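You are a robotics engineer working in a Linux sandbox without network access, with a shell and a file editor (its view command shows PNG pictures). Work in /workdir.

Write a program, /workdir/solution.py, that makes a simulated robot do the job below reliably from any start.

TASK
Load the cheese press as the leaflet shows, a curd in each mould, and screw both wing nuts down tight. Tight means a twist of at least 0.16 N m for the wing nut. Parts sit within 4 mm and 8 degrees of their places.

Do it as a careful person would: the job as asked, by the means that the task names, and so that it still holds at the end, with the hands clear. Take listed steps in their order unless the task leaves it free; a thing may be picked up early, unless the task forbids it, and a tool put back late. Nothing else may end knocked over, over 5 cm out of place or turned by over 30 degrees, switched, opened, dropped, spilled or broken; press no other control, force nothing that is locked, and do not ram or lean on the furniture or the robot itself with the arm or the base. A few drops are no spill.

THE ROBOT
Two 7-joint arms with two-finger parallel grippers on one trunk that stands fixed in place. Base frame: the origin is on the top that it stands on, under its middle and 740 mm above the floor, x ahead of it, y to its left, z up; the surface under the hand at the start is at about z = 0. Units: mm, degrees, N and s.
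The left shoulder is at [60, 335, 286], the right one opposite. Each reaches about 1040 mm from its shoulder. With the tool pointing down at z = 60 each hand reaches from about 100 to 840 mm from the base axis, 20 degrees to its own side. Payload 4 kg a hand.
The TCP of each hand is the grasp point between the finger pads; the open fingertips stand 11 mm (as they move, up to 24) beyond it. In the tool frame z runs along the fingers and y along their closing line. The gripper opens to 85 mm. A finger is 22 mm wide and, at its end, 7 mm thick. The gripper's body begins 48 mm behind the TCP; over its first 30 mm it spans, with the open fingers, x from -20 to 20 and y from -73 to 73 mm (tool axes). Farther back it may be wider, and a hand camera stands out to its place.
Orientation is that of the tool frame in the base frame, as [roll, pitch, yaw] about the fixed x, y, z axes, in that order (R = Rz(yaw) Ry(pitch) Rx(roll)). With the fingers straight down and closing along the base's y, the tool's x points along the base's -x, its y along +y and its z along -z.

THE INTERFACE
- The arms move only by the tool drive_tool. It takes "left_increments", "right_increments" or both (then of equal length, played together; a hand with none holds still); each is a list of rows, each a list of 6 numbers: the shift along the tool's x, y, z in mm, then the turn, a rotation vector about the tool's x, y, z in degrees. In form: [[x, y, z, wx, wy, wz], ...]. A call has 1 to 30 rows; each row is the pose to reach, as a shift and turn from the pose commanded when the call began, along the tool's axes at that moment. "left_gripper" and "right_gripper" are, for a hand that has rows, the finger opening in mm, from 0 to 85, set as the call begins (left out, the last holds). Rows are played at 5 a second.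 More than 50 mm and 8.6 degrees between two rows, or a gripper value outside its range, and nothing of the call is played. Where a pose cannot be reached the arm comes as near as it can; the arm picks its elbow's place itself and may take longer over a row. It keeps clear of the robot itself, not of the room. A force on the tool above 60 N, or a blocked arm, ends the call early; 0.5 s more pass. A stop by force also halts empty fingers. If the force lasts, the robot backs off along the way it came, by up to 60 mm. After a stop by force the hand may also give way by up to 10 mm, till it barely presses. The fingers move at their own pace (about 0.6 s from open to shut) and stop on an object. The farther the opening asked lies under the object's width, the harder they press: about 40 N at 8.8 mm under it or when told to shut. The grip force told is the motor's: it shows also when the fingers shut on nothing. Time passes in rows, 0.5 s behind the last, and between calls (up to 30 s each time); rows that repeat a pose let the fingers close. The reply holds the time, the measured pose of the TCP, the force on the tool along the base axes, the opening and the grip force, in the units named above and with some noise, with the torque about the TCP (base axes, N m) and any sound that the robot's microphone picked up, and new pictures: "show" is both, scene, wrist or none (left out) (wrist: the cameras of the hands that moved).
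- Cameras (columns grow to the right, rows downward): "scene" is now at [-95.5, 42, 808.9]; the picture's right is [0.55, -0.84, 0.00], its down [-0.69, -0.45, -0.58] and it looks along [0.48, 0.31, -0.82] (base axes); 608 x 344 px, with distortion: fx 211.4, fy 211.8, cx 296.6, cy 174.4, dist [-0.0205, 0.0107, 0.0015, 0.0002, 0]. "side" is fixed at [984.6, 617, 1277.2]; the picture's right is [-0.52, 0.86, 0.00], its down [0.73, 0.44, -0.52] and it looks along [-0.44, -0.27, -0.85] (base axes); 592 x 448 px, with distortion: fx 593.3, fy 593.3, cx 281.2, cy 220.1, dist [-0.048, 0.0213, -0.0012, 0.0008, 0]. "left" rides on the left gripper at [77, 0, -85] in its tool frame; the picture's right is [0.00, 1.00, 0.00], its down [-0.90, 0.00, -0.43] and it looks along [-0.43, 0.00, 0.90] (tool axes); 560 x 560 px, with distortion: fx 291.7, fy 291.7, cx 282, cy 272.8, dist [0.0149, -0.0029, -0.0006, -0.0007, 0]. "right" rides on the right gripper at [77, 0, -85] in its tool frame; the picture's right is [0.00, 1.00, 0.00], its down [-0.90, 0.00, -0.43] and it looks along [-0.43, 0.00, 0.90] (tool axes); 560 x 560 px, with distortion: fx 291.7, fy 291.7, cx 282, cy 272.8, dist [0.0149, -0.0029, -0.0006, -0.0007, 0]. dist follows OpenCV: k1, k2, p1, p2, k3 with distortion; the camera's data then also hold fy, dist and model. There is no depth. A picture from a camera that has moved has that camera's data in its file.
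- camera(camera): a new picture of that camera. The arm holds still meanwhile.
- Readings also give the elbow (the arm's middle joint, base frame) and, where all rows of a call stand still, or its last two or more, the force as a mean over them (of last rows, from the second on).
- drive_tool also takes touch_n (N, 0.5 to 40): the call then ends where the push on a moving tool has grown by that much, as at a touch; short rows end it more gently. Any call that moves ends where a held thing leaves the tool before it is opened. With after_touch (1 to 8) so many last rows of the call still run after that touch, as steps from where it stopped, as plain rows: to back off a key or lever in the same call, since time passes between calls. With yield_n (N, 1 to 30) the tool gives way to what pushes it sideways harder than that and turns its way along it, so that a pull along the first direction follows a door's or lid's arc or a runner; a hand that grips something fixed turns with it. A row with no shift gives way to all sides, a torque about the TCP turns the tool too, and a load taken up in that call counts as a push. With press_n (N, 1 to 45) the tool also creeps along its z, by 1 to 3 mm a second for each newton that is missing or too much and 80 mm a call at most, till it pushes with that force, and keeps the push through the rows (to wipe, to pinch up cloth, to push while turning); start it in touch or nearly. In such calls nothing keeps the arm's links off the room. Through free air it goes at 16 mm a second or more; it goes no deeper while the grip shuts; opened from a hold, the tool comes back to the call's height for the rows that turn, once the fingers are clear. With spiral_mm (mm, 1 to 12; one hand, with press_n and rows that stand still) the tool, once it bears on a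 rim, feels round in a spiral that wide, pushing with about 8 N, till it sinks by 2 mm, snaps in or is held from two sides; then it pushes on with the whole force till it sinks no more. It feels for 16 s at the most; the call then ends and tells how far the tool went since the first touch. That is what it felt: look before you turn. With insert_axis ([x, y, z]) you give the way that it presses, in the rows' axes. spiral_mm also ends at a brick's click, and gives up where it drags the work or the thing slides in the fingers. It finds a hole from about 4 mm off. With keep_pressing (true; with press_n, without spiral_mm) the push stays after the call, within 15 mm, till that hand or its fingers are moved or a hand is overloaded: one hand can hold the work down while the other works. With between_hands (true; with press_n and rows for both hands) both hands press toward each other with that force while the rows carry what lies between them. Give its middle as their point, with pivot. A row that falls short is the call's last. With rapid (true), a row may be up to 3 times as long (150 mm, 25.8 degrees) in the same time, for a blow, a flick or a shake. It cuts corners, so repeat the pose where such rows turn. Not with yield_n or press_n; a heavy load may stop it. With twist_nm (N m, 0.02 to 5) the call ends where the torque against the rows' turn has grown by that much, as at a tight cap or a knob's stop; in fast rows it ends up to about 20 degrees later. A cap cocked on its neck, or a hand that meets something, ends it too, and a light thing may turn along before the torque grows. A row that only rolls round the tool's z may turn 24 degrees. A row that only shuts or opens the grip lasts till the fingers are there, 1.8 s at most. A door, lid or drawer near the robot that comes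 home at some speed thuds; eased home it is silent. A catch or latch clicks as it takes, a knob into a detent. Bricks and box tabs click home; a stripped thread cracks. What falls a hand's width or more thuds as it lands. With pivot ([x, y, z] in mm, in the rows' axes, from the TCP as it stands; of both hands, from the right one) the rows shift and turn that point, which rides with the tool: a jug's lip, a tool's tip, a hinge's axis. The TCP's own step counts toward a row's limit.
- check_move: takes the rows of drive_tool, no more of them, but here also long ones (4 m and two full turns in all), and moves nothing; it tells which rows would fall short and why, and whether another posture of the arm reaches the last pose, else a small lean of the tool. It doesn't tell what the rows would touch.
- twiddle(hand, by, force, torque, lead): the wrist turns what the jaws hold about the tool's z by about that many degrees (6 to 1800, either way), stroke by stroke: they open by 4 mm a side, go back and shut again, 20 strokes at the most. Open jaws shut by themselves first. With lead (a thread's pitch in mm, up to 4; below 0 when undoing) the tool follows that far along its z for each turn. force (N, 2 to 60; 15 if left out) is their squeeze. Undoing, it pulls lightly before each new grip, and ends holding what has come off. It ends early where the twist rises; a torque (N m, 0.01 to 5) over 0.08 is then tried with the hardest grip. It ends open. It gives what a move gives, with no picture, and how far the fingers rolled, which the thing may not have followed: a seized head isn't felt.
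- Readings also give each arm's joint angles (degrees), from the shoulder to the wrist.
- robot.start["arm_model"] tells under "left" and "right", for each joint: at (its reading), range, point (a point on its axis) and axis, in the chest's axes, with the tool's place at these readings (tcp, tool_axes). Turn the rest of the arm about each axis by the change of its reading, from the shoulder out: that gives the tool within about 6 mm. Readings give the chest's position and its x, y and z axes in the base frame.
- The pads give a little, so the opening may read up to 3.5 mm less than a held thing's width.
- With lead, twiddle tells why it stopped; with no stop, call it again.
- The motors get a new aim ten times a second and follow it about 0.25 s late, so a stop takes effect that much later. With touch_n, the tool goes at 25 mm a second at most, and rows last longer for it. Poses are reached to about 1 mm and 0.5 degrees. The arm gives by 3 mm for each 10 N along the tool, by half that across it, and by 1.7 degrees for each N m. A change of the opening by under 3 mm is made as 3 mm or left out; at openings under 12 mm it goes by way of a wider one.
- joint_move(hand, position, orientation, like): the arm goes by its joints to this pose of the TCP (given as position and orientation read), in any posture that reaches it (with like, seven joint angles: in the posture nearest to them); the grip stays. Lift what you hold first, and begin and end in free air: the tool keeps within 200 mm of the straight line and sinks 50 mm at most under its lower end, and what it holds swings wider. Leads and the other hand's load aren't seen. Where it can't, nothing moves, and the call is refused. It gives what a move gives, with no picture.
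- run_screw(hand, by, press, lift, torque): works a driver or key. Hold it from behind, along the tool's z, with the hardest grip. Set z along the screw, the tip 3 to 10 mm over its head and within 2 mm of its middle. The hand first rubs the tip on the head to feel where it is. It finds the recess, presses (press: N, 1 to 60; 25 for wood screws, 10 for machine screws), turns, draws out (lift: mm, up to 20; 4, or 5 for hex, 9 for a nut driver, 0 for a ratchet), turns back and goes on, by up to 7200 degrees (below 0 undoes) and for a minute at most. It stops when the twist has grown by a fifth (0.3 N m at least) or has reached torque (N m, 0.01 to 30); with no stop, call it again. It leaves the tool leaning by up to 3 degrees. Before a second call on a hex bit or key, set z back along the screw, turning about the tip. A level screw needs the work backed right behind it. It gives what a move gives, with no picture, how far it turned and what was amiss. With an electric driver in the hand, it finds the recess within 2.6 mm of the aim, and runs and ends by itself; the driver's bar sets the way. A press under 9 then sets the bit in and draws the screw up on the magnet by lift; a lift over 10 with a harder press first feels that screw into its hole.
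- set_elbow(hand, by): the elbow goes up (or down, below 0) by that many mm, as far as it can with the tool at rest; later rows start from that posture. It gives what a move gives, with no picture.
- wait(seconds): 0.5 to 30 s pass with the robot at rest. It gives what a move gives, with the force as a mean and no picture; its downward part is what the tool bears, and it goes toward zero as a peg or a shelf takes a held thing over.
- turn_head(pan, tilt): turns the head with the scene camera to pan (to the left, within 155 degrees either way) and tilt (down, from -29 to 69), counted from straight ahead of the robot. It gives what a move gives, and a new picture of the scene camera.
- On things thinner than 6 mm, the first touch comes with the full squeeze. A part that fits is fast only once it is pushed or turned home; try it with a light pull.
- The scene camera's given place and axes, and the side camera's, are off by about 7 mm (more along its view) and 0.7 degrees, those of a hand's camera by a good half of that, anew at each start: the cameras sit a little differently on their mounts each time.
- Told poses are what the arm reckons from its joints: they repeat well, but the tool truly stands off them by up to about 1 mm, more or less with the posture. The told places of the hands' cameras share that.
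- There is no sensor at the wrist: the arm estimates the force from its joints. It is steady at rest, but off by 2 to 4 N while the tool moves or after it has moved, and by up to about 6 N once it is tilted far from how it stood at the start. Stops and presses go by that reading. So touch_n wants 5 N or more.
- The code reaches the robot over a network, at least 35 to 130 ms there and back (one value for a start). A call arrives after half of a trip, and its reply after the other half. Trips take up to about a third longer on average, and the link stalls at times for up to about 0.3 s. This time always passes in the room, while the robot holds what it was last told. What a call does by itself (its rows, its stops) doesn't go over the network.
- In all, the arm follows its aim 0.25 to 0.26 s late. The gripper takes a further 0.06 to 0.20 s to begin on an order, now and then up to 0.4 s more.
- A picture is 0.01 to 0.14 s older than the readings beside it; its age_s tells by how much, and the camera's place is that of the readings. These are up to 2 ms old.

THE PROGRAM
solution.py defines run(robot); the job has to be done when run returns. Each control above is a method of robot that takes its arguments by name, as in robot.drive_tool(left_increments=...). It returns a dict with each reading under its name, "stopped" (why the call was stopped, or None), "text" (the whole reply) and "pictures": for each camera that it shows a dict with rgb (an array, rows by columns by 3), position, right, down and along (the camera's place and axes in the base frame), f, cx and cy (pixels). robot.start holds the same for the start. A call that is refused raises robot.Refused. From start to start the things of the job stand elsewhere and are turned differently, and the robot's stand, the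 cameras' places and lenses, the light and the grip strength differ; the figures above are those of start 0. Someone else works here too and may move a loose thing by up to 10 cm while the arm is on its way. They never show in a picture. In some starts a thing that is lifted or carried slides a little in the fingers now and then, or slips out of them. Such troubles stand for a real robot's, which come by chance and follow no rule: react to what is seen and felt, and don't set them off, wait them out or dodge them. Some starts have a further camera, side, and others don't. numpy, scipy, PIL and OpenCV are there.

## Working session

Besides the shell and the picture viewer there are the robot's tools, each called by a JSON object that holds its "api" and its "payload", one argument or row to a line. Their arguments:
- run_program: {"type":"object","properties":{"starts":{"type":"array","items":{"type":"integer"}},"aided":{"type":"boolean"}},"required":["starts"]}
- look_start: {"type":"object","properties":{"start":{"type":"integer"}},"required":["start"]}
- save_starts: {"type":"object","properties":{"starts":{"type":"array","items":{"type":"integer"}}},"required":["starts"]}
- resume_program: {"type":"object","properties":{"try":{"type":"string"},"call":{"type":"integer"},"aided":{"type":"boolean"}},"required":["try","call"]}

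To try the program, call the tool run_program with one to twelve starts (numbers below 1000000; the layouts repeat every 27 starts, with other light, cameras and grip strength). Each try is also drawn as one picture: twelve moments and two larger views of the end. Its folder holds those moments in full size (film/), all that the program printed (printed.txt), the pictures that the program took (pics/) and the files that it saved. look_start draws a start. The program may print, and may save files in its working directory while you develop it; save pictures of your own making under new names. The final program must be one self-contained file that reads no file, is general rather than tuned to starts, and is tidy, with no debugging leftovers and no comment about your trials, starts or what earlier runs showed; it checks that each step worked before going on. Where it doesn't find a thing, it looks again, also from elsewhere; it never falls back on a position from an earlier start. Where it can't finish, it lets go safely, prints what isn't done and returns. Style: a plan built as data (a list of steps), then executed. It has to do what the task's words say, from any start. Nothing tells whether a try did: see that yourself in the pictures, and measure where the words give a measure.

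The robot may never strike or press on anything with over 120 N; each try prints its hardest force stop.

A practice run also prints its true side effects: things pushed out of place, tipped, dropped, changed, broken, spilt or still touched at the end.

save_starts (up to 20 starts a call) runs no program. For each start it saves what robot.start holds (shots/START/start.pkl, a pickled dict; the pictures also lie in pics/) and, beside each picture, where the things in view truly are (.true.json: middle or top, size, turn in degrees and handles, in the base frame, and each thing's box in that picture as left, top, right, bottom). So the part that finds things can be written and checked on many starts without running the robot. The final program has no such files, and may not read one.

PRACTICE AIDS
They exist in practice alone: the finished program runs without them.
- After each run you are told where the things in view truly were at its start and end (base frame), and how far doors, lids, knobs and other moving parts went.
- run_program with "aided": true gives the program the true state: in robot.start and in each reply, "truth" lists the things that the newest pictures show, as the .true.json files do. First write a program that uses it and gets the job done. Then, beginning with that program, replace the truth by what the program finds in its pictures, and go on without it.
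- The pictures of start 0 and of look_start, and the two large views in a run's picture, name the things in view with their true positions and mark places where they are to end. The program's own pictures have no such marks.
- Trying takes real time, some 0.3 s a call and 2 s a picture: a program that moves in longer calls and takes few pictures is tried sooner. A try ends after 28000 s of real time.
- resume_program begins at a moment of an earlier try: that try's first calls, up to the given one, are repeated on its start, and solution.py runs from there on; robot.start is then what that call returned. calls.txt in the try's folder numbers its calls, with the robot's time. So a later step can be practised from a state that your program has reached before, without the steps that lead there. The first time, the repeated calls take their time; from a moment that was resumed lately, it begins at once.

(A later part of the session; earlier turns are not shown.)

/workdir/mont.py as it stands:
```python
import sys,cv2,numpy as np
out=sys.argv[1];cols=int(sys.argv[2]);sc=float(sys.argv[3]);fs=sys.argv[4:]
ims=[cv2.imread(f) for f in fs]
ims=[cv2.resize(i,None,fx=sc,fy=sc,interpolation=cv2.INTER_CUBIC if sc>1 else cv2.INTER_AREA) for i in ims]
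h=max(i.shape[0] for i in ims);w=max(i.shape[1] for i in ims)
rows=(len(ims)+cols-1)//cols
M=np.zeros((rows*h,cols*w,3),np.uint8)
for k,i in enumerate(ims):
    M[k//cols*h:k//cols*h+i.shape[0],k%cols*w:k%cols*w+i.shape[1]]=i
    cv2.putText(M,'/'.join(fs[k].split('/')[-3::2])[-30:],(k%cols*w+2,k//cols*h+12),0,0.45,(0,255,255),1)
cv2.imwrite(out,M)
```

```bash
cd /workdir; ls runs/058_start2042/pics | grep png | tr '\n' ' '; sed -n 1,330p src/f_plan.py
```

```text
000_left.png 000_right.png 000_scene.png 000_side.png 007_scene.png 010_left.png 013_left.png 015_left.png 017_left.png 020_left.png 022_left.png 025_left.png 027_left.png 030_left.png 032_left.png 037_right.png 040_right.png 042_right.png 045_right.png 047_right.png 049_right.png 052_right.png 054_right.png 057_right.png 059_right.png 062_right.png 064_right.png 073_right.png 075_right.png 087_right.png 093_right.png 106_right.png 111_right.png 113_right.png 125_right.png 138_right.png 146_left.png 148_left.png 162_left.png 174_left.png 184_right.png 187_right.png 205_right.png 213_right.png 222_left.png 224_left.png 240_left.png 248_left.png 258_right.png 260_right.png 271_right.png 277_right.png 286_left.png 288_left.png 301_left.png 310_left.png 318_right.png 320_right.png 328_right.png 334_right.png 336_right.png 338_right.png 352_right.png 354_right.png 356_right.png 367_right.png 372_right.png 378_right.png 383_right.png 389_right.png 394_right.png 397_right.png 400_right.png 403_right.png 406_right.png 411_right.png 414_right.png 418_right.png 421_right.png 425_right.png 428_right.png 432_right.png 435_right.png 438_right.png 441_right.png 445_right.png 448_right.png 454_right.png 458_right.png 461_right.png 466_right.png 469_right.png 473_right.png 477_right.png 480_right.png 483_right.png 487_right.png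 490_right.png 493_right.png 497_right.png 500_right.png 503_right.png 506_right.png 510_right.png 513_right.png 519_right.png 523_right.png 526_right.png 530_right.png 534_right.png 538_right.png 542_right.png 545_right.png 548_right.png 551_right.png 554_right.png 557_right.png 562_right.png 565_right.png 568_right.png 571_right.png 574_right.png 577_right.png 583_right.png 588_right.png 591_right.png 595_right.png 598_right.png 602_right.png 606_right.png 609_right.png 612_right.png 615_right.png # ---------------------------------------------------------------- the job as data

@dataclass(frozen=True, eq=False)
class Step:
    """What is done with a part, and where that leaves it on the thing that an earlier step has set."""
    action: str
    name: str
    kind: Kind
    onto: str
    x: float            # along the thing it goes onto
    z: float            # the part's underside over that thing's
    entry: float = 0.0  # how far over its place it first meets what guides it
    fall: float = 1.0   # how far over its place it is let go; below 0 it is pressed in lightly
    give: float = 2.5   # how much higher than that the hand may come to rest
    push: float = 6.0   # the force with which it is pushed on after it was held up
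    jogs: tuple = ()    # how far the open fingers go to and fro, try by try, to shake it down if it hangs
    sure: float = 0.6   # the share of its edges that shows at a glance that it is in place

    def __str__(self):
        return f"{self.action} the {self.name}"

    @property
    def snug(self):
        """Whether the part can perch on a low rim without that being felt."""
        return self.fall < 0

    @property
    def over(self):
        """The height over the point of letting go from which the part is lowered."""
        return self.entry - self.fall + 25


PLAN = [
    Step("fit", "tray", TRAY, "base", 0, 35, entry=9, fall=-1.5, give=6.5, sure=0.8),
    Step("fit", "first mould", MOULD, "tray", -MOULD_X, 4, entry=5, fall=-1.5, give=3.7),
    Step("fit", "second mould", MOULD, "tray", MOULD_X, 4, entry=5, fall=-1.5, give=3.7),
    Step("fit", "first curd", CURD, "first mould", 0, 4, entry=66, fall=34.5, sure=0.4),
    Step("fit", "second curd", CURD, "second mould", 0, 4, entry=66, fall=34.5, sure=0.4),
    Step("fit", "first follower", FOLLOWER, "first mould", 0, 58, entry=12),
    Step("fit", "second follower", FOLLOWER, "second mould", 0, 58, entry=12),
    Step("fit", "bar", BAR, "base", 0, 141, entry=76, fall=18.5, give=12, push=12, jogs=(7.5, 9, 9, 11, 11), sure=0.72),
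    Step("fit", "first spring", SPRING, "base", -ROD_X, 161, entry=56, give=16),
    Step("fit", "second spring", SPRING, "base", ROD_X, 161, entry=56, give=16),
    Step("fit", "first washer", WASHER, "base", -ROD_X, 201, entry=16, give=7, sure=0.7),
    Step("fit", "second washer", WASHER, "base", ROD_X, 201, entry=16, give=7, sure=0.7),
    Step("fit", "first wing nut", NUT, "base", -ROD_X, ROD_TOP - 1, entry=1, sure=0.45),
    Step("tighten", "first wing nut", NUT, "base", -ROD_X, 209, sure=0.45),
    Step("fit", "second wing nut", NUT, "base", ROD_X, ROD_TOP - 1, entry=1, sure=0.45),
    Step("tighten", "second wing nut", NUT, "base", ROD_X, 209, sure=0.45),
]


@dataclass(frozen=True)
class Hold:
    """The pads close to `shut` on a part this wide, between two heights along its axis."""
    width: float
    shut: float
    low: float
    high: float
    lean: float = 65.0          # how far the hand may lean against the part's axis as it fits it
    sides: tuple = (0.0,)       # how far beside the part's axis the pads meet


UPRIGHT_HOLDS = {
    TRAY: Hold(2.7, 0, 7, 20, 25, (43.6, -43.6)),
    MOULD: Hold(58, 51, 45, 70, 35),
    CURD: Hold(48, 43.4, 35, 54, 25),
    FOLLOWER: Hold(24, 14, 21, 44, 35),
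    BAR: Hold(36, 26, 3, 20, 45),
    SPRING: Hold(18, 8, 20, 40),
    WASHER: Hold(28, 18, 1.2, 8, 45),
    NUT: Hold(19, 9, 1.5, 12.5, 4),
}
LYING_HOLDS = {
    MOULD: Hold(58, 51, 30, 46, 0),
    CURD: Hold(48, 43.4, 21, 37, 0),
    FOLLOWER: Hold(24, 14, 24, 38, 0),
    SPRING: Hold(18, 8, 16, 32),
    WASHER: Hold(28, 18, 0, 8, 0),
    NUT: Hold(48, 38, 11, 27, 0),
}
SELF_RIGHTING = {MOULD: 15, CURD: 15, FOLLOWER: 30, WASHER: 30}
PITCH, START_TURN, STROKE, WING_PLAY = 1.5, 270.0, 208.0, 28.0
LEAST_TWIST, TIGHT = 0.16, 0.45
STRADDLE, CLEAR_OF_WINGS = 25.0, 62.0


# ---------------------------------------------------------------- planning

FIRST_LOOK, HOVER, LIFT, SAG = 120.0, 55.0, 25.0, 10.0
PADS = 18
CAMERA = np.array([[77, 0, -85], [-0.43, 0, 0.9]])
LEANS = (0, 12, -12, 24, -24, -35, 35, 45, -45, 55, 62)


def hand_balls(opening):
    """Balls (x, y, z, radius) that cover the hand, in the tool's axes; the first PADS are the fingertips."""
    y, tip = opening / 2, fingertip(opening)
    pads = [(x, y + 3.5, tip - z, 3.5) for x in (-7.5, 0, 7.5) for z in (3.5, 11, 19)]
    finger = [(x, *ball) for x in (-5, 5) for ball in
              [(y + 8, tip - 29, 8), (y + 18, tip - 45, 12), (y / 2 + 36, tip / 2 - 58, 16), (53, -66, 18)]]
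    finger += [(x, y / 2 + 12, tip / 2 - 60, 8) for x in (-12, 12)]
    body = [(0, y, -70, 22) for y in (-18, 18)] + [(0, 0, -100, 38), (0, 0, -130, 38)]
    body += [(0, 0, z, 47) for z in (-165, -205, -250, -300)]
    body += [(48, 0, -100, 16), (72, 0, -92, 20), (87, 0, -92, 20), (-38, 0, -90, 20), (-38, 0, -106, 20)]
    body += [(x, y, -146, 20) for x in (45, 70) for y in (-28, 0, 28)]
    mirror = np.array([1, -1, 1, 1])
    return np.r_[pads, pads * mirror, finger, finger * mirror, body]


def hand_over_table(pose, opening):
    """How far the hand could still go down."""
    balls = hand_balls(opening)
    return (carry(pose, balls[:, :3])[:, 2] - balls[:, 3] - np.where(np.arange(len(balls)) < PADS, 0.5, 3.5)).min()


def pad_place(lean, low, high, width):
    """Where the TCP is, ahead and up from a part's axis, when leaning pads cover it best from low to high."""
    x, z = np.meshgrid(np.linspace(-11, 11, 12), fingertip(width) - np.linspace(0, 30, 31))
    c, s = np.cos(np.radians(lean)), np.sin(np.radians(lean))
    ahead, up = x * c + z * s, x * s - z * c
    height = low - up.min()
    return -ahead[height + up <= high].mean(), height


def lying_grip(part, point, heading, lean, width):
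    """Where the TCP is when the pads cover this point of a lying part."""
    low = max(point[2] - 9, part.corners[:, 2].min() + 1.2)
    forward, height = pad_place(lean, low, max(2 * point[2] - low, low + 2), width)
    return np.r_[(point + forward * level(heading))[:2], height]


@dataclass
class Grasp:
    arm: Arm
    part: Thing
    pose: np.ndarray
    held: np.ndarray        # the part's pose in the tool's axes
    hold: Hold
    opening: float
    cost: float = 0.0

    @property
    def lean(self):
        """The tool's lean when the part stands upright."""
        return float(np.degrees(np.arctan2(self.held[0, 2], -self.held[2, 2])))

    @property
    def load(self):
        """The part, with its place told in the tool's axes."""
        return Thing(self.part.kind, self.held)

    @property
    def release(self):
        return max(15, self.hold.width + 9)

    @property
    def depth(self):
        """From how high the fingers go down beside the part."""
        return self.part.corners[:, 2].max() - self.pose[2, 3] + fingertip(self.opening) + 10

    def following(self, before):
        """The grasp for the part as it is seen now, planned when it was thought to lie at `before`."""
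        old, new = replace(self.part, pose=before), self.part
        pointer = 2 if 50 < new.tilt < 150 else 0
        yaw = wrap(bearing(new.pose[:3, pointer]) - bearing(before[:3, pointer])) if pointer or new.kind.period else 0
        if np.linalg.norm(new.middle - old.middle) > 6 or abs(yaw) > 12 or old.axis @ new.axis < 0.97:
            raise Trouble("it lies otherwise than was thought")
        return replace(self, pose=nudged(self.pose, old.middle, np.r_[new.middle - old.middle, 0, 0, yaw]))


@dataclass
class Carry:
    """A grasp, and the tool pose at which the part is then let go: at its place if final, else on the table."""
    grasp: Grasp
    goal: np.ndarray
    cost: float
    final: bool
    dragged: bool = False


def cheapest(options):
    return min(filter(None, options), key=lambda option: option.cost, default=None)


@contextmanager
def supposing(thing, pose):
    before, thing.pose = thing.pose, pose
    try:
        yield
    finally:
        thing.pose = before


class Planner:
    """Finds grasps, places and ways that the arms can reach without touching anything."""

    def __init__(self, scene, arms):
        self.scene, self.arms, self.shunned = scene, arms, []

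    def shun(self, arm, pose):
        self.shunned.append((arm, pose))

    def balls(self, arm, poses, opening):
        hand = hand_balls(opening)
        wrist, elbow = arm.wrist(poses), arm.posture(poses)[1]
        forearm = wrist[:, None] + np.linspace(0.2, 1, 5)[:, None] * (elbow - wrist)[:, None]
        upper_arm = elbow[:, None] + np.array([[0.22], [0.44]]) * (arm.shoulder - elbow)[:, None]
        centres = np.einsum("nij,mj->nmi", poses[:, :3, :3], hand[:, :3]) + poses[:, None, :3, 3]
        return np.concatenate([centres, forearm, upper_arm], 1), np.r_[hand[:, 3], 48, 48, 51, 56, 64, 62, 60]

    def room(self, arm, poses, opening, ignore=(), load=None, ignore_pads=(), margin=0.0):
        """For each pose, how far the hand and its load stay from everything beyond the least that they need."""
        poses = np.asarray(poses)
        centres, radii = self.balls(arm, poses.reshape(-1, 4, 4), opening)
        needs = radii + np.where(np.arange(len(radii)) < PADS, 0.3, 3.0)
        if load is not None:
            points, flat = carry(load.pose, load.kind.feelers), poses.reshape(-1, 4, 4)
            centres = np.concatenate([centres, np.einsum("nij,mj->nmi", flat[:, :3, :3], points) + flat[:, None, :3, 3]], 1)
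            needs = np.r_[needs, np.zeros(len(points))]
        room = (centres[..., 2] - needs).min(1) - margin
        low, high = centres.min(1) - 90, centres.max(1) + 90
        for thing in self.scene.besides(*ignore):
            corners = thing.corners
            near = np.flatnonzero(((low < corners.max(0)) & (high > corners.min(0))).all(1))
            first, extra = (PADS, -4) if thing in ignore_pads else (0, 5 if thing in self.scene.robot else margin)
            if len(near):
                gaps = thing.distance(centres[near, first:], 90.0) - needs[first:] - extra
                room[near] = np.minimum(room[near], gaps.min(1))
        for other in self.arms:
            if other is not arm:
                parked = other.parking[None]
                theirs, their_radii = self.balls(other, parked, 85)
                upper_arm = other.shoulder + np.linspace(0, 1, 8)[:, None] * (other.posture(parked)[1][0] - other.shoulder)
                theirs = np.r_[theirs[0, their_radii > 15], upper_arm]
                their_radii = np.r_[their_radii[their_radii > 15], np.full(8, 55)]
                big = np.flatnonzero(needs > 15)
                gaps = np.linalg.norm(centres[:, big, None] - theirs, axis=-1) - needs[big, None] - their_radii - 15
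                room = np.minimum(room, gaps.min((1, 2)))
        return np.minimum(room, 40).reshape(poses.shape[:-2])

    def rate(self, arm, poses, opening, lifts, **options):
        """What it costs to come straight down onto each pose; infinite where that can't be done."""
        columns = shifted(poses[:, None], np.array(lifts, float)[:, None] * UP)
        ease = arm.ease(columns).min(1)
        across = np.maximum(0, arm.posture(poses)[0][:, 0] - 72) / 12
        cost = np.where(ease > 0, np.maximum(0, 25 - ease) / 12 + across, np.inf)
        able = np.flatnonzero(ease > 0)
        if len(able):
            room = self.room(arm, columns[able], opening, **options)
            cost[able] += np.where(room.min(1) > 0, np.maximum(0, 7 - room[:, 1:].min(1)) / 5, np.inf)
        for other, pose in self.shunned:
            if other is arm:
                alike = (np.einsum("nij,ij->n", poses[:, :3, :3], pose[:3, :3]) > 2.8)
                cost += 2.5 * (alike & (np.linalg.norm(poses[:, :2, 3] - pose[:2, 3], axis=1) < 25))
        return cost

    def grasp_at(self, arm, part, heading, lean, spot):
        """The grasp with this heading and lean; the closing fingers set the part square to them."""
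        ahead, closing = level(heading), level(heading - 90)
        square = swing(part.axis, unit(part.axis - closing * (part.axis @ closing)))
        pose = nudged(part.pose, carry(part.pose, part.kind.middle + [*spot, 0]), np.r_[0, 0, 0, square])
        pressed_down = max(0, part.middle[2] - carry(pose, part.kind.middle)[2])
        slant = np.degrees(np.arctan2(pose[:3, 2] @ ahead, pose[2, 2]))
        if part.tilt < 50:
            hold = UPRIGHT_HOLDS[part.kind]
            forward, height = pad_place(lean + slant, hold.low, hold.high, hold.width)
            position = carry(pose, [*spot, height]) + forward * np.cross(pose[:3, 2], closing)
        else:
            hold = LYING_HOLDS[part.kind]
            position = lying_grip(part, carry(pose, [0, 0, (hold.low + hold.high) / 2]), heading, lean, hold.width)
        tool = tool_pose(position, heading, lean)
        return Grasp(arm, part, tool, inverse(tool) @ pose, hold, min(85, hold.width + (20 if part.kind is TRAY else 15)),
                     (np.linalg.norm(square) / 8) ** 2 + pressed_down)

    def headings(self, part):
        if part.kind.period and part.tilt < 50:
            return bearing(part.pose[:3, 0]) + np.array([0, 180])
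        around = bearing(part.axis) + np.arange(0, 360, 15)
        return around[np.abs(level(around - 90) @ part.axis) < 0.15]

    def grasps(self, arm, part, leans=LEANS, along=0.0):
        """All grasps of this part that the arm can take, so far along it from its middle."""
        holds = UPRIGHT_HOLDS if part.tilt < 50 else LYING_HOLDS
        if part.kind not in holds or np.linalg.norm(part.middle - arm.shoulder) > 1050:
            return []
        ways = [part, part.reversed()] if part.kind.reversible and part.tilt >= 50 else [part]
        grasps = []
        for way in ways:
            for heading in self.headings(way):
                slant = np.degrees(np.arctan2(way.axis @ level(heading), way.axis[2])) if way.tilt < 50 else 0
                grasps += [replace(self.grasp_at(arm, way, heading, lean - slant, (along, side)), part=part)
                           for lean in leans for side in holds[part.kind].sides]
        return self.affordable(grasps, part)

    def rough_grasps(self, arm, part):
        """The grasps of a toppled part by its outline, from any side. They serve to take it out into the open."""
        grasps = []
        for twist in range(0, 360, 30) if part.tilt >= 50 or part.kind is NUT else ():
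            heading = bearing(part.axis if 30 < part.tilt < 150 else part.pose[:3, 1]) + twist
            across = (part.corners - part.middle) @ level(heading - 90)
            width, middle = np.ptp(across), part.middle + (across.min() + across.max()) / 2 * level(heading - 90)
            hold, options = Hold(width, width - 5 if part.kind is CURD else 0, 0, 0, 0), []
            for lean, ahead in product(LEANS[:9], (0, -4, 4)) if width < 76 else ():
                tool = tool_pose(lying_grip(part, middle + ahead * level(heading), heading, lean, width), heading, lean)
                cost = (4 if twist % 90 else 1.5) + abs(ahead) / 4
                options.append(Grasp(arm, part, tool, inverse(tool) @ part.pose, hold, min(85, width + 15), cost))
            grasps += self.affordable(options, part)
        return grasps

    def affordable(self, grasps, part):
        """Adds to each grasp what its pose costs, and narrows the opening where room is scarce."""
        if not grasps:
            return []
        arm, hold, opening = grasps[0].arm, grasps[0].hold, grasps[0].opening
        poses = np.array([grasp.pose for grasp in grasps])
        cost = self.rate(arm, poses, opening, (0, 6, 15, 32, HOVER), ignore_pads=[part])
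        tight = np.flatnonzero(np.isinf(cost))
        if len(tight):
            cost[tight] = 1 + self.rate(arm, poses[tight], hold.width + 7, (0, 6, 15, 32, HOVER), ignore_pads=[part])
        able = np.flatnonzero(np.isfinite(cost))
        if len(able):
            cost[able[self.room(arm, poses[able], hold.width, ignore_pads=[part]) < 0]] = np.inf
        return [replace(grasp, opening=hold.width + 7 if i in tight else opening,
                        cost=grasp.cost + cost[i] + (heading_and_lean(grasp.pose)[1] / 40) ** 2 + 2 * arm.blind)
                for i, grasp in enumerate(grasps) if np.isfinite(cost[i])]

    def seat(self, step):
        """The pose that the step's part is to take."""
        under = self.scene.placed[step.onto].pose
```

View /workdir/runs/058_start2042/film.png

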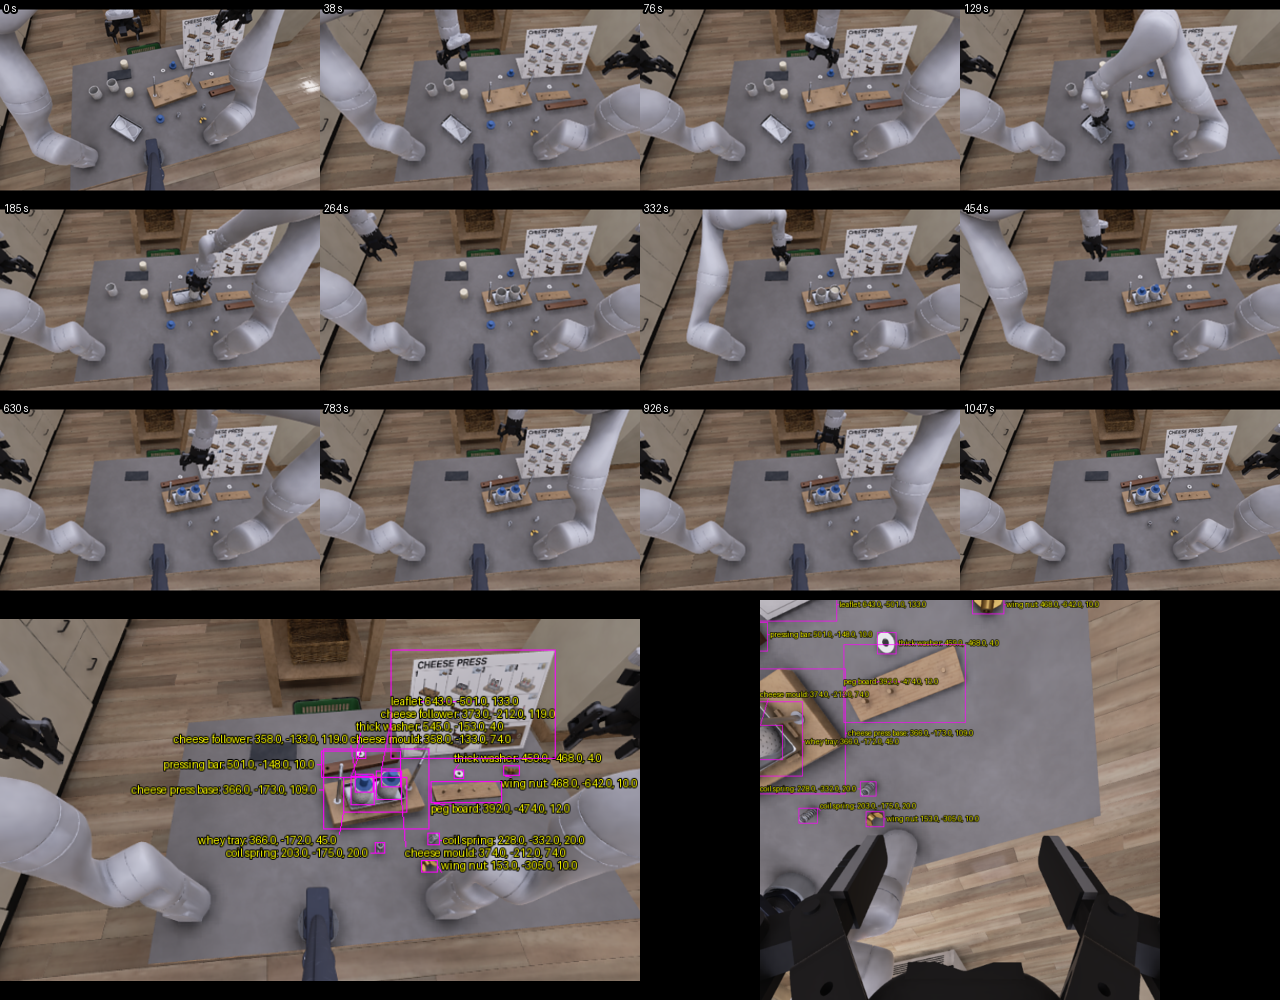

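```bash
cd /workdir && P=runs/058_start2042/pics; python3 mont.py /tmp/m.png 4 0.62 $P/318_right.png $P/320_right.png $P/328_right.png $P/334_right.png $P/336_right.png $P/338_right.png $P/352_right.png $P/354_right.png $P/356_right.png $P/367_right.png $P/372_right.png $P/403_right.png; sed -n 330,660p src/f_plan.py
```

```text
        under = self.scene.placed[step.onto].pose
        return pose_of(carry(under, [step.x, 0, step.z]), turn(bearing(under[:3, 0]) * UP))

    def off_centre(self, step):
        """How far the play of the tray and the mould has taken a seat from its place over the base."""
        seat = self.seat(step)[:3, 3]
        places = carry(self.scene.placed["base"].pose, np.array([[-MOULD_X, 0, 0], [MOULD_X, 0, 0]]))
        return np.clip(min((seat - places) * [1, 1, 0], key=np.linalg.norm), -1.8, 1.8)

    def seatings(self, step, grasp, part):
        """The tool poses that set the held part at its place, with their costs, the best first."""
        if abs(grasp.lean) > grasp.hold.lean:
            return []
        arm, seat = grasp.arm, shifted(self.seat(step), step.fall * UP)
        yaws = np.arange(0, 360, 180 if step.kind in LONG_PARTS else 10)
        poses = np.array([seat @ pose_of(rotation=turn(yaw * UP)) @ inverse(grasp.held) for yaw in yaws])
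        cost = self.rate(arm, poses, grasp.release, np.r_[0, np.arange(8, step.over, 16), step.over], ignore=[part])
        if step.kind is NUT:
            cost += [0 if np.isfinite(c) and self.can_turn(arm, pose, START_TURN) else np.inf for pose, c in zip(poses, cost)]
        cost += ((grasp.lean - 8) / 35) ** 2 + 7 * arm.blind
        return [(cost[i], poses[i]) for i in np.argsort(cost) if np.isfinite(cost[i])]

    def aimed(self, step, grasp, like):
        """The tool pose nearest to a planned one that sets the part, as it is held now, at its place."""
        seat = shifted(self.seat(step), step.fall * UP)
        yaw = bearing((like @ grasp.held)[:3, 0]) - bearing(seat[:3, 0])
        if step.kind in LONG_PARTS:
            yaw = 180 * round(yaw / 180)
        return seat @ pose_of(rotation=turn(yaw * UP)) @ inverse(grasp.held)

    def can_turn(self, arm, pose, by):
        """Whether the hand can turn this far clockwise from the pose, within the wrist's range."""
        turned = np.array([pose @ pose_of(rotation=turn(angle * UP)) for angle in np.linspace(0, by, 13)])
        return arm.ease(turned).min() > 0 and self.room(arm, turned, CLEAR_OF_WINGS, self.scene.of(NUT)).min() > 0

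    def turning_start(self, place, first):
        """An arm that can work a nut at this place, and the heading at which its strokes begin."""
        for arm in sorted(self.arms, key=lambda arm: arm is not first):
            start = bearing(place - arm.shoulder) + 140
            if self.can_turn(arm, tool_pose(place, start), 280):
                return arm, start
        raise Trouble("no arm can turn the nut")

    def headroom(self, arm, pose, opening, most):
        """How far the hand can go straight up from the pose, up to the given height."""
        lifts = np.linspace(0, max(most, 0), 13)
        poses = shifted(pose, lifts[:, None] * UP)
        room, ease = self.room(arm, poses, opening), arm.ease(poses)
        free = (room > min(2, room[0]) - 1) & (ease > min(3, ease[0]) - 1)
        return lifts[np.cumprod(free).sum() - 1]

    def lookout(self, grasp):
        """The pose high over a grasp from which its part is first looked at."""
        arm = grasp.arm
        for height in np.arange(self.headroom(arm, grasp.pose, grasp.opening, FIRST_LOOK), HOVER, -25):
            with suppress(Blocked):
                return self.route(arm, arm.parking, shifted(grasp.pose, height * UP), grasp.opening)[-1]
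        return shifted(grasp.pose, HOVER * UP)

    def viewpoints(self, point, first, height):
        """Arms and tool poses at this height whose cameras look at the point, the handiest first."""
        options = []
        for arm in (arm for arm in self.arms if not arm.blind):
            poses = np.array([tool_pose(np.zeros(3), heading, lean) for heading in range(0, 360, 20) for lean in (0, 20, 45)])
            camera, along = poses[:, :3, :3] @ CAMERA[0], poses[:, :3, :3] @ CAMERA[1]
            poses[:, :3, 3] = point - camera + along * ((height + camera[:, 2] - point[2]) / along[:, 2])[:, None]
            for pose, cost in zip(poses, self.rate(arm, poses, 85, (-15, 0, 15))):
                if np.isfinite(cost):
                    options.append((cost + self.travel(arm, arm.aim, pose) + (arm is not first), arm, pose))
        return [option[1:] for option in sorted(options, key=lambda option: option[0])]

    def direct(self, step, part, arms=None, leans=LEANS):
        """The best way to take the part straight to its place, or None."""
        best = None
        for arm in arms or self.arms:
            known = {}
            for grasp in sorted(self.grasps(arm, part, leans), key=lambda grasp: grasp.cost):
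                if best and grasp.cost > best.cost:
                    break
                key = (round(grasp.lean), *np.round(grasp.held[:3, 3]))
                if key not in known:
                    known[key] = self.seatings(step, grasp, part)
                if known[key]:
                    cost, goal = min(((cost + self.travel(arm, grasp.pose, goal), goal) for cost, goal in known[key]),
                                     key=lambda option: option[0])
                    best = cheapest([best, Carry(grasp, goal, grasp.cost + cost, True)])
        return best

    def travel(self, arm, start, end):
        a, b = arm.polar(start), arm.polar(end)
        return np.linalg.norm(end[:2, 3] - start[:2, 3]) / 800 + abs(a[3] - b[3]) / 500

    def free_spots(self, part):
        """Places on the bare table with room for the part and a hand."""
        x, y = np.meshgrid(np.arange(150, 900, 30), np.arange(-750, 750, 30))
        spots = np.r_[np.c_[x.ravel(), y.ravel(), np.full(x.size, 4)], [[*part.middle[:2], 4]]]
        gaps = self.elbow_room(spots, part) - min(part.kind.radius, 50)
        return spots[gaps > 25, :2], gaps[gaps > 25]

    def elbow_room(self, points, part):
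        """How far points just over the table lie from other things and from a strip along its edge."""
        gaps = [thing.distance(points, 150.0) for thing in self.scene.besides(part)]
        return np.min([*gaps, self.scene.on_table(points) - 45], axis=0)

    def room_on_table(self, part, poses):
        """How much bare table there would be round the part at each of these poses."""
        footprints = np.array([carry(pose, part.kind.edges[::3, 0]) * [1, 1, 0] + 4 * UP for pose in poses])
        return self.elbow_room(footprints.reshape(-1, 3), part).reshape(len(poses), -1).min(1)

    def settings(self, grasp, part, spot, lying=False):
        """The tool poses that set the held part down at a spot, upright or lying, with their costs."""
        arm, options = grasp.arm, []
        headings = np.arange(0, 360, 15)
        for left in {0, 0 if lying else SELF_RIGHTING.get(part.kind, 0)}:
            lean = np.sign(grasp.lean) * (abs(grasp.lean) - 90 * lying - left)
            if abs(grasp.held[1, 2]) > 0.3:
                lean = heading_and_lean(grasp.pose)[1]
            if abs(lean) > 70 or (left and abs(grasp.lean) < 50):
                continue
            poses = np.array([tool_pose(np.zeros(3), heading, lean) for heading in headings])
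            corners = carry(poses[0] @ grasp.held, part.kind.corners)
            fall = max(0, corners[:, 2].min() - hand_over_table(poses[0], grasp.release))
            if fall > (10 if part.kind in SELF_RIGHTING else 0.5):
                continue
            middles = (poses @ grasp.held)[:, :3] @ np.r_[part.kind.middle, 1]
            poses = shifted(poses, np.c_[spot - middles[:, :2], np.full(len(poses), fall - corners[:, 2].min())])
            cost = self.rate(arm, poses, grasp.release, (0, 8, 20, 38, HOVER), ignore=[part])
            cost[self.room_on_table(part, poses @ grasp.held) < 15] = np.inf
            cost += left / 10 + fall / 4 + (lean / 60) ** 2 + np.array([self.travel(arm, grasp.pose, pose) for pose in poses])
            options += [(c, pose) for c, pose in zip(cost, poses) if np.isfinite(c)]
        return sorted(options, key=lambda option: option[0])

    def anywhere(self, grasp):
        """A tool pose that sets the held part down near by, standing or lying."""
        here = replace(grasp, pose=grasp.arm.aim)
        part = Thing(grasp.part.kind, here.pose @ grasp.held)
        for spot in self.handy_spots(part.middle[:2], part, grasp.arm, grasp.arm, 12):
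            for lying in (False, True):
                for _, goal in self.settings(here, part, spot, lying)[:1]:
                    return goal
        raise Trouble("there is no place to set the part down")

    def handy_spots(self, toward, part, giver, taker, count):
        """A few free spots, well apart, that are easy to reach for both arms and lie on the part's way."""
        spots, gaps = self.free_spots(part)
        reach = [np.linalg.norm(spots - arm.shoulder[:2], axis=1) for arm in (giver, taker)]
        way = np.linalg.norm(spots - part.middle[:2], axis=1) + np.linalg.norm(spots - toward, axis=1)
        effort = (way / 800 + np.maximum(0, 70 - gaps) / 30 + np.maximum(0, np.abs(reach[1] - 470) - 130) / 40
                  + np.maximum(0, np.abs(reach[0] - 520) - 170) / 60)
        chosen = []
        for spot in spots[np.argsort(effort)]:
            if len(chosen) < count and all(np.linalg.norm(spot - other) > 70 for other in chosen):
                chosen.append(spot)
        return chosen

    def takers(self, step, part):
        """The arms that could fit the part once they held it upright."""
        model, spot = Thing(part.kind, np.eye(4)), (0, UPRIGHT_HOLDS[part.kind].sides[0])
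        return [arm for arm in self.arms
                if any(self.seatings(step, self.grasp_at(arm, model, 0, lean, spot), part) for lean in (0, 24))]

    def by_table(self, step, part):
        """The best way to stand the part on the table so that it can go to its place from there, or None."""
        best, takers = None, self.takers(step, part)
        for arm in self.arms:
            grasps = sorted(self.grasps(arm, part), key=lambda grasp: -grasp.cost)
            grasps = {round(grasp.lean / 10): grasp for grasp in grasps if abs(grasp.lean) < 70 + SELF_RIGHTING.get(part.kind, 0)}
            grasps = sorted(grasps.values(), key=lambda grasp: grasp.cost + max(0, abs(grasp.lean) - 55) / 8)[:3]
            for taker in takers if grasps else ():
                for number, spot in enumerate(self.handy_spots(self.seat(step)[:2, 3], part, arm, taker, 8)):
                    if not best or number < 2:
                        best = cheapest([best, *(self.stopover(step, part, grasp, spot, taker) for grasp in grasps)])
        return best

    def stopover(self, step, part, grasp, spot, taker):
        for cost, goal in self.settings(grasp, part, spot)[:8 if part.kind.period else 1]:
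            with supposing(part, part.kind.resting(UPRIGHT, *spot, bearing((goal @ grasp.held)[:3, 0]))):
                onward = self.direct(step, part, [taker], (0,) if step.kind is NUT else (0, 24))
            if onward:
                return Carry(grasp, goal, 2 + grasp.cost + cost + onward.cost, False)
        return None

    def aside(self, step, part):
        """The best way to lay the part on its side where it is easy to stand up, or None."""
        best = None
        for arm in self.arms:
            grasps = sorted(self.grasps(arm, part) or self.rough_grasps(arm, part), key=lambda grasp: grasp.cost)
            for grasp in [grasp for grasp in grasps if part.tilt < 135 or abs(grasp.lean) < 140][:3]:
                for number, spot in enumerate(self.handy_spots(self.seat(step)[:2, 3], part, arm, arm, 8)):
                    if best and number > 1:
                        break
                    for cost, goal in self.settings(grasp, part, spot, lying=True)[::2]:
                        if not best or 5 + grasp.cost + cost < best.cost:
                            with supposing(part, goal @ grasp.held):
                                onward = [next_grasp.cost + cost for taker in self.arms
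                                          for next_grasp in self.grasps(taker, part, (-35, 35)) if abs(next_grasp.lean) < 60
                                          for cost, _ in self.settings(next_grasp, part, spot)[:1]]
                            best = cheapest([best, onward and Carry(grasp, goal, 4 + grasp.cost + cost + min(onward), False)])
        return best

    def by_dragging(self, step, part):
        """The best way to draw a long part over the table by one end till it can be taken by its middle, or None."""
        ends = part.kind.corners[:, 0].max() * np.array([-0.75, -0.5, 0.5, 0.75]) if part.kind in LONG_PARTS else ()
        grasps = [cheapest(self.grasps(arm, part, LEANS[:9], along)) for arm in self.arms for along in ends]
        best, least = None, min(10, self.room_on_table(part, [part.pose])[0] - 1)
        for length, way, yaw in product((50, 90, 140), range(0, 360, 30), (0, -18, 18, -36, 36)):
            move, drags = nudged(np.eye(4), part.middle, np.r_[length * level(way), yaw * UP]), []
            for grasp in filter(None, grasps):
                poses = np.array(straight(grasp.pose, move @ grasp.pose, 15, 4))
                if self.room_on_table(part, poses @ inverse(grasp.pose) @ part.pose).min() > least:
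                    cost = self.rate(grasp.arm, poses, grasp.release, (0, HOVER), ignore=[part]).max()
                    drags.append(Carry(grasp, poses[-1], 4 + grasp.cost + cost + length / 200, False, True))
            drag = cheapest(drags)
            if drag and drag.cost < (best.cost if best else np.inf):
                with supposing(part, move @ part.pose):
                    onward = [replace(grasp, cost=grasp.cost + 4) for arm in self.arms for grasp in self.grasps(arm, part)]
                    onward = cheapest([*onward, self.direct(step, part)])
                best = cheapest([best, onward and replace(drag, cost=drag.cost + onward.cost)])
        return best

    def by_tipping(self, step, part):
        """The best way to tip the bar over from its narrow side, or None."""
        options, across = [], level(bearing(part.axis))
        for way in (across, -across) if part.kind is BAR and part.tilt >= 50 else ():
            edge = part.middle + 10 * way - 18 * UP
            moves = np.array([nudged(np.eye(4), edge, np.r_[3 * UP, angle * np.cross(UP, way)]) for angle in (14, 28, 42, 90)])
            if self.room_on_table(part, moves[-1:] @ part.pose)[0] < 5:
                continue
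            for grasp in (grasp for arm in self.arms for grasp in self.rough_grasps(arm, part)):
                poses = np.r_[moves[:3] @ grasp.pose, [moves[2] @ shifted(grasp.pose, HOVER * UP)]]
                cost = self.rate(grasp.arm, poses, grasp.release, (0, 20), ignore=[part]).max()
                if np.isfinite(cost):
                    options.append(Carry(grasp, poses[2], 3 + grasp.cost + cost, False, True))
        return cheapest(options)

    def into_the_open(self, step, part):
        """The best way to take the part, as it lies, to a spot with more room round it, or None."""
        options = []
        for grasp in filter(None, (cheapest(self.grasps(arm, part) + self.rough_grasps(arm, part)) for arm in self.arms)):
            for spot in self.handy_spots(self.seat(step)[:2, 3], part, grasp.arm, grasp.arm, 10):
                shift = np.r_[spot - part.middle[:2], -part.corners[:, 2].min()]
                goals = np.array([nudged(grasp.pose, part.middle, np.r_[shift, yaw * UP]) for yaw in range(0, 360, 30)])
                cost = self.rate(grasp.arm, goals, grasp.release, (0, 8, 20, 38, HOVER), ignore=[part])
                cost[self.room_on_table(part, goals @ grasp.held) < 15] = np.inf
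                if np.isfinite(cost.min()) and np.linalg.norm(shift) > 50:
                    options.append(Carry(grasp, goals[cost.argmin()], 12 + grasp.cost + cost.min(), False))
                    break
        return cheapest(options)

    def choose(self, step, parts):
        """What to do next with one of these parts, or None."""
        for _ in range(6):
            best = None
            for way in (self.direct, self.by_table, self.aside, self.by_dragging, self.by_tipping, self.into_the_open):
                best = cheapest([best, *(way(step, part) for part in parts)])
                if best and best.cost < (5 if way == self.direct else 11):
                    break
            if not best or self.passable(step, best):
                return best
        return None

    def passable(self, step, option):
        """Whether the arm gets to the grasp and on from there. If not, these poses are shunned from now on."""
        grasp, arm = option.grasp, option.grasp.arm
        try:
            self.route(arm, arm.parking, shifted(grasp.pose, HOVER * UP), grasp.opening)
            if not option.dragged:
                over = shifted(option.goal, (step.over if option.final else LIFT) * UP)
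                self.route(arm, shifted(grasp.pose, LIFT * UP), over, grasp.hold.width, grasp.load, [grasp.part])
            return True
        except Blocked:
            self.shun(arm, grasp.pose)
            self.shun(arm, option.goal)
            return False

    def route(self, arm, start, end, opening, load=None, ignore=()):
        """Poses from start to end: straight up, round the shoulder no higher than is needed, and straight down."""
        tops = [thing.corners[:, 2].max() for thing in self.scene.loose(*LONG_PARTS, *SMALL_PARTS) if thing not in ignore]
        hanging = 25 if load is None else -(carry(start @ load.pose, load.kind.corners)[:, 2].min() - start[2, 3])
        floor = min(max(tops, default=25), 75) + 20 + hanging
        middle = (start[:3, 3] + end[:3, 3]) / 2
        sidesteps = [[shifted(end, 150 * level(way))] for way in range(0, 360, 45)]
        sidesteps += [[shifted(start, 150 * level(way))] for way in range(0, 360, 90)]
        detours = [[arm.from_polar([radius, bearing(middle - arm.shoulder), middle[2], twist, 0])]
                   for radius in (430, 300, 600) for twist in (0, 90, -90)]
        detours += [[shifted(start, 150 * level(a)), shifted(end, 170 * level(b))]
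                    for a in range(0, 360, 90) for b in range(0, 360, 60)]
        best, least = None, np.inf
        for number, stops in enumerate([[]] + sidesteps + detours):
            if best is not None and number > len(sidesteps) + 1:
                break
            corners = [start, *stops, end]
            way = np.array([start] + [pose for a, b in zip(corners, corners[1:]) for pose in arm.arc(a, b, 24, 7.6)])
            way[:, 2, 3] = floor if load is not None else np.maximum(floor, np.linspace(start[2, 3], end[2, 3], len(way)))
            if len(way) > least:
                continue
            poses = self.lifted(arm, way, start, end, opening, load, ignore)
            if poses is not None:
                cost = len(way) + np.maximum(0, poses[:, 2, 3] - way[0, 2, 3]).sum() / (60 if load is not None else 400)
                if cost < least:
                    best, least = poses, cost
                if not stops and (load is None or poses[:, 2, 3].max() < max(floor, end[2, 3]) + 45):
                    break
        if best is None:
            raise Blocked("there is no free way for the arm")
        return list(best)

    def lifted(self, arm, way, start, end, opening, load, ignore):
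        """The way, raised over what stands in it and joined to its start and end, or None."""
        margin, sag = (14, 0) if load is None else (8, SAG)
        heights, waiting = np.full(len(way), np.nan), np.arange(len(way))
        for lift in np.arange(0, 330, 15):
            poses = shifted(way[waiting], lift * UP)
            free = arm.ease(poses) > 0
            if free.any():
                free[free] = self.room(arm, shifted(poses[free], -sag * UP), opening, ignore, load, margin=margin) > 0
            heights[waiting[free]], waiting = poses[free, 2, 3], waiting[~free]
            if not len(waiting):
                break
        else:
            return None
        heights = np.lib.stride_tricks.sliding_window_view(np.pad(heights, 1, "edge"), 3).max(1)
        if load is not None:
            heights = np.minimum(np.maximum.accumulate(heights), np.maximum.accumulate(heights[::-1])[::-1])
        way = shifted(way, (heights - way[:, 2, 3])[:, None] * UP)
        ends = [start, *way, end]
        poses = np.array([pose for a, b in zip(ends, ends[1:]) for pose in straight(a, b, 30, 8.3)])
        room = self.room(arm, np.r_[poses, [start]], opening, ignore, load)
        return poses if arm.ease(poses).min() > min(0, arm.ease(start)) - 2 and room.min() > min(0, room[-1]) - 1 else None
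```

View /tmp/m.png

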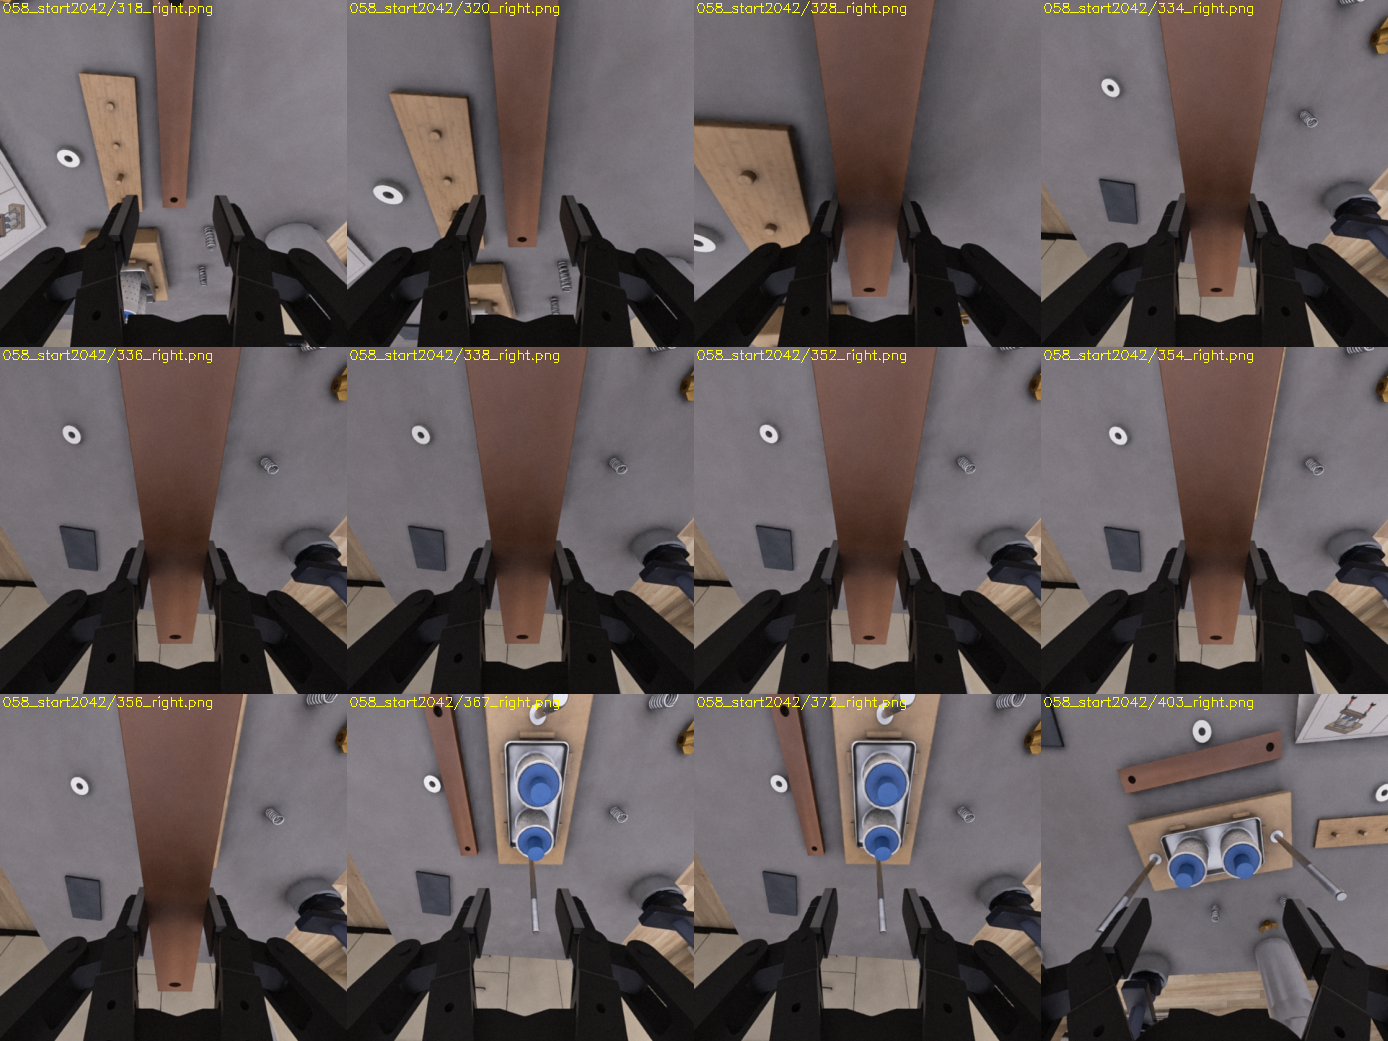

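```bash
cd /workdir && cat t2057.py; cat src/d_vision.py | sed -n 1,110p
```

```text
from dev import *
run='runs/053_start2057'
eyes,V=load(run,last=51)
sc=Scene([np.array([60,335,286.]),np.array([60,-335,286.])])
sc.take_stock(V,eyes.values())
print(len(sc.things),[k.name for k in sc.missing()])
base=sc.of(BASE)[0]; sc.placed['base']=base; base.pose=pose_of([552,-135,0],turn(92*UP))
tray=sc.of(TRAY)[0]; tray.pose=pose_of([552,-135,35],base.pose[:3,:3]); sc.placed['tray']=tray
for k,n,z in((MOULD,'mould',39),(CURD,'curd',43),(FOLLOWER,'follower',97)):
    m=sc.of(k); m[0].pose=pose_of([553,-174,z]); m[1].pose=pose_of([550,-95,z]); sc.placed['first '+n],sc.placed['second '+n]=m
bar=sc.of(BAR)[0]
def views(*ns): return [load(run,eyes,n,n)[1][0] for n in ns]
if __name__=='__main__':
  v=views(389)[0]
  for y in(-135,-84): print('moved',y,lined_up(Thing(BAR,pose_of([552.5+(y+135)*-.03,y,242],turn(91.6*UP))),[v],())[:3,3])
  for ns in [(432,435,438),(428,432,435)]:
    W=views(*ns); t=time.time(); f=sc.search(BAR,W,np.array([552,-135,151.]),160,bar); print(ns,f and (f.score,f.look,f.middle,f.tilt),time.time()-t)
# ---------------------------------------------------------------- seeing

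# Colours are told against the table's: ranges of log brightness, of log(red / green) and of log(blue / green).
COLOURS = {
    "table": [(-0.3, 0.15), (-0.012, 0.012), (-0.012, 0.012)],
    "white": [(0.38, 9.0), (-0.06, 0.03), (-0.13, 0.03)],
    "cream": [(0.0, 9.0), (-0.04, 0.05), (-0.22, -0.07)],
    "blue": [(-1.2, 0.5), (-1.0, -0.25), (0.22, 1.0)],
    "brass": [(-1.3, 0.7), (0.03, 0.45), (-2.0, -0.42)],
    "red": [(-0.8, 0.0), (0.22, 0.4), (-0.27, -0.1)],
    "wood": [(-0.05, 0.35), (0.08, 0.18), (-0.3, -0.17)],
    "slate": [(-0.8, -0.4), (-0.1, -0.045), (0.06, 0.13)],
}
COLOUR_FADE = (0.18, 0.04, 0.05)

# What grows from the background into a thing: weights for brightness, red, blue and fine texture.
TONES = {"white": (1.7, 0, 0, 0), "steel": (3.0, 0, 0, 0), "coil": (2.0, 0, 0, 0.9), "blue": (0, -1.3, 1.3, 0),
         "brass": (0, 0, -1.8, 0), "red": (0, 3.6, 0, 0), "wood": (0, 2.0, -3.3, 0), "slate": (-2.4, 0, 0, 0),
         "bare": (1.0, -1.5, 2.0, 0)}


def blur(image, sigma):
    return cv2.GaussianBlur(image, (0, 0), sigma)


class Eye:
    """What is learnt about one camera: how it sits on its mount, and the colour it gives the table."""

    def __init__(self, shift, twist, blind=False):
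        self.mount, self.slack = np.eye(4), np.repeat([float(shift), twist], 3)
        self.tints, self.exposures, self.blind = np.zeros((80, 80)), [], blind

    def note(self, logs):
        self.exposures.append(np.median(logs[:len(logs) // 2, :, 0]))
        logs = logs[self.lit(logs) & (logs[..., 0] < max(5.3, self.exposure() + 0.15))]
        self.tints += np.histogram2d(logs[:, 1], logs[:, 2], 80, [(-0.16, 0.16)] * 2)[0]

    def exposure(self):
        return np.median(self.exposures)

    def lit(self, logs):
        return logs[..., 0] > min(4.4, self.exposure() - 0.4)

    def tint(self):
        return (np.array(np.unravel_index(blur(self.tints, 1).argmax(), self.tints.shape)) + 0.5) * 0.004 - 0.16


class View:
    """A picture without distortion, and the camera that took it."""

    def __init__(self, picture, eye, tool=None):
        self.lens = np.array([[picture["f"], 0, picture["cx"]], [0, picture.get("fy", picture["f"]), picture["cy"]], [0, 0, 1]])
        distortion = np.array(picture.get("dist", np.zeros(5)), float)
        self.rgb = cv2.undistort(np.ascontiguousarray(picture["rgb"]), self.lens, distortion)
        u, _, v = np.linalg.svd(np.array([picture["right"], picture["down"], picture["along"]], float).T)
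        self.told, self.eye, self.tool, self.on_hand = pose_of(picture["position"], u @ v), eye, tool, tool is not None
        self.up, self.shadowed, self.load, self.zoom = UP, 0.1, [], float(np.clip(380 / self.told[2, 3], 1, 2.5))
        eye.note(blur(self.logs(), 2)[::3, ::3])

    def logs(self):
        logs = np.log(blur(self.rgb.astype(np.float32), 0.6) + 4)
        return np.stack([logs.mean(-1), logs[..., 0] - logs[..., 1], logs[..., 2] - logs[..., 1]], -1)

    @property
    def pose(self):
        return self.told @ self.eye.mount

    @cached_property
    def tones(self):
        """Log brightness, redness and blueness against the table's, and fine texture."""
        tint, colours = self.eye.tint(), self.logs()
        logs = blur(colours, 2)[::3, ::3].reshape(-1, 3)
        table = logs[(np.abs(logs[:, 1:] - tint) < 0.008).all(1) & self.eye.lit(logs), 0]
        colours -= np.array([np.percentile(table, 55) if len(table) > 600 else self.eye.exposure(), *tint], np.float32)
        return np.dstack([colours, np.clip(3 * blur(self.ridges(colours), 1.5 * self.zoom), 0, 1)])

    def ridges(self, colours):
        """How much each pixel lies on a thin, bright, grey line."""
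        brightness = blur(colours[..., 0], 0.4 * self.zoom)
        probe = cv2.getStructuringElement(cv2.MORPH_ELLIPSE, (2 * int(3 * self.zoom) + 1,) * 2)
        lines = brightness - cv2.morphologyEx(brightness, cv2.MORPH_OPEN, probe)
        return np.clip(lines / 0.15 - 0.15, 0, 1) * np.clip(2 - np.abs(colours[..., 2]) / 0.1, 0, 1)

    @cached_property
    def clear(self):
        """Where the picture shows the room and not the gripper or its own border."""
        covered = np.zeros(self.rgb.shape[:2], np.uint8)
        if self.on_hand:
            dark = ((self.tones[..., 0] < -0.8) & (np.abs(self.tones[..., 1:3]) < 0.16).all(-1)).astype(np.uint8)
            dark[:int(0.55 * len(dark))] = 0
            labels = cv2.connectedComponents(cv2.morphologyEx(dark, cv2.MORPH_OPEN, np.ones((3, 3))))[1]
            covered = np.isin(labels, np.setdiff1d(labels[-12], 0)).astype(np.uint8)
            covered = cv2.morphologyEx(covered, cv2.MORPH_CLOSE, np.ones((17, 17)))
        covered[(self.rgb.max(-1) == 0) | self.eye.blind] = 1
        covered[[0, -1]] = covered[:, [0, -1]] = 1
        return cv2.dilate(covered, np.ones((7, 7))) == 0

    def paint(self, name):
        """How much each pixel looks like this paint, from 0 to 1."""
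        if name not in COLOURS:
            return self.ridges(self.tones) if name == "ridge" else self.tones[..., 3]
        outside = [np.maximum(low - tone, tone - high) / fade
                   for tone, (low, high), fade in zip(cv2.split(self.tones), COLOURS[name], COLOUR_FADE)]
        return np.clip(1 - np.max(outside, axis=0), 0, 1)

    def from_tool(self):
        """The same view with all places told in the axes of the tool that carries the camera."""
        view = copy(self)
        view.tones, view.clear, view.told = self.tones, self.clear, inverse(self.tool) @ self.told
        view.up, view.shadowed, view.load = self.tool[2, :3], 0.6, []
```

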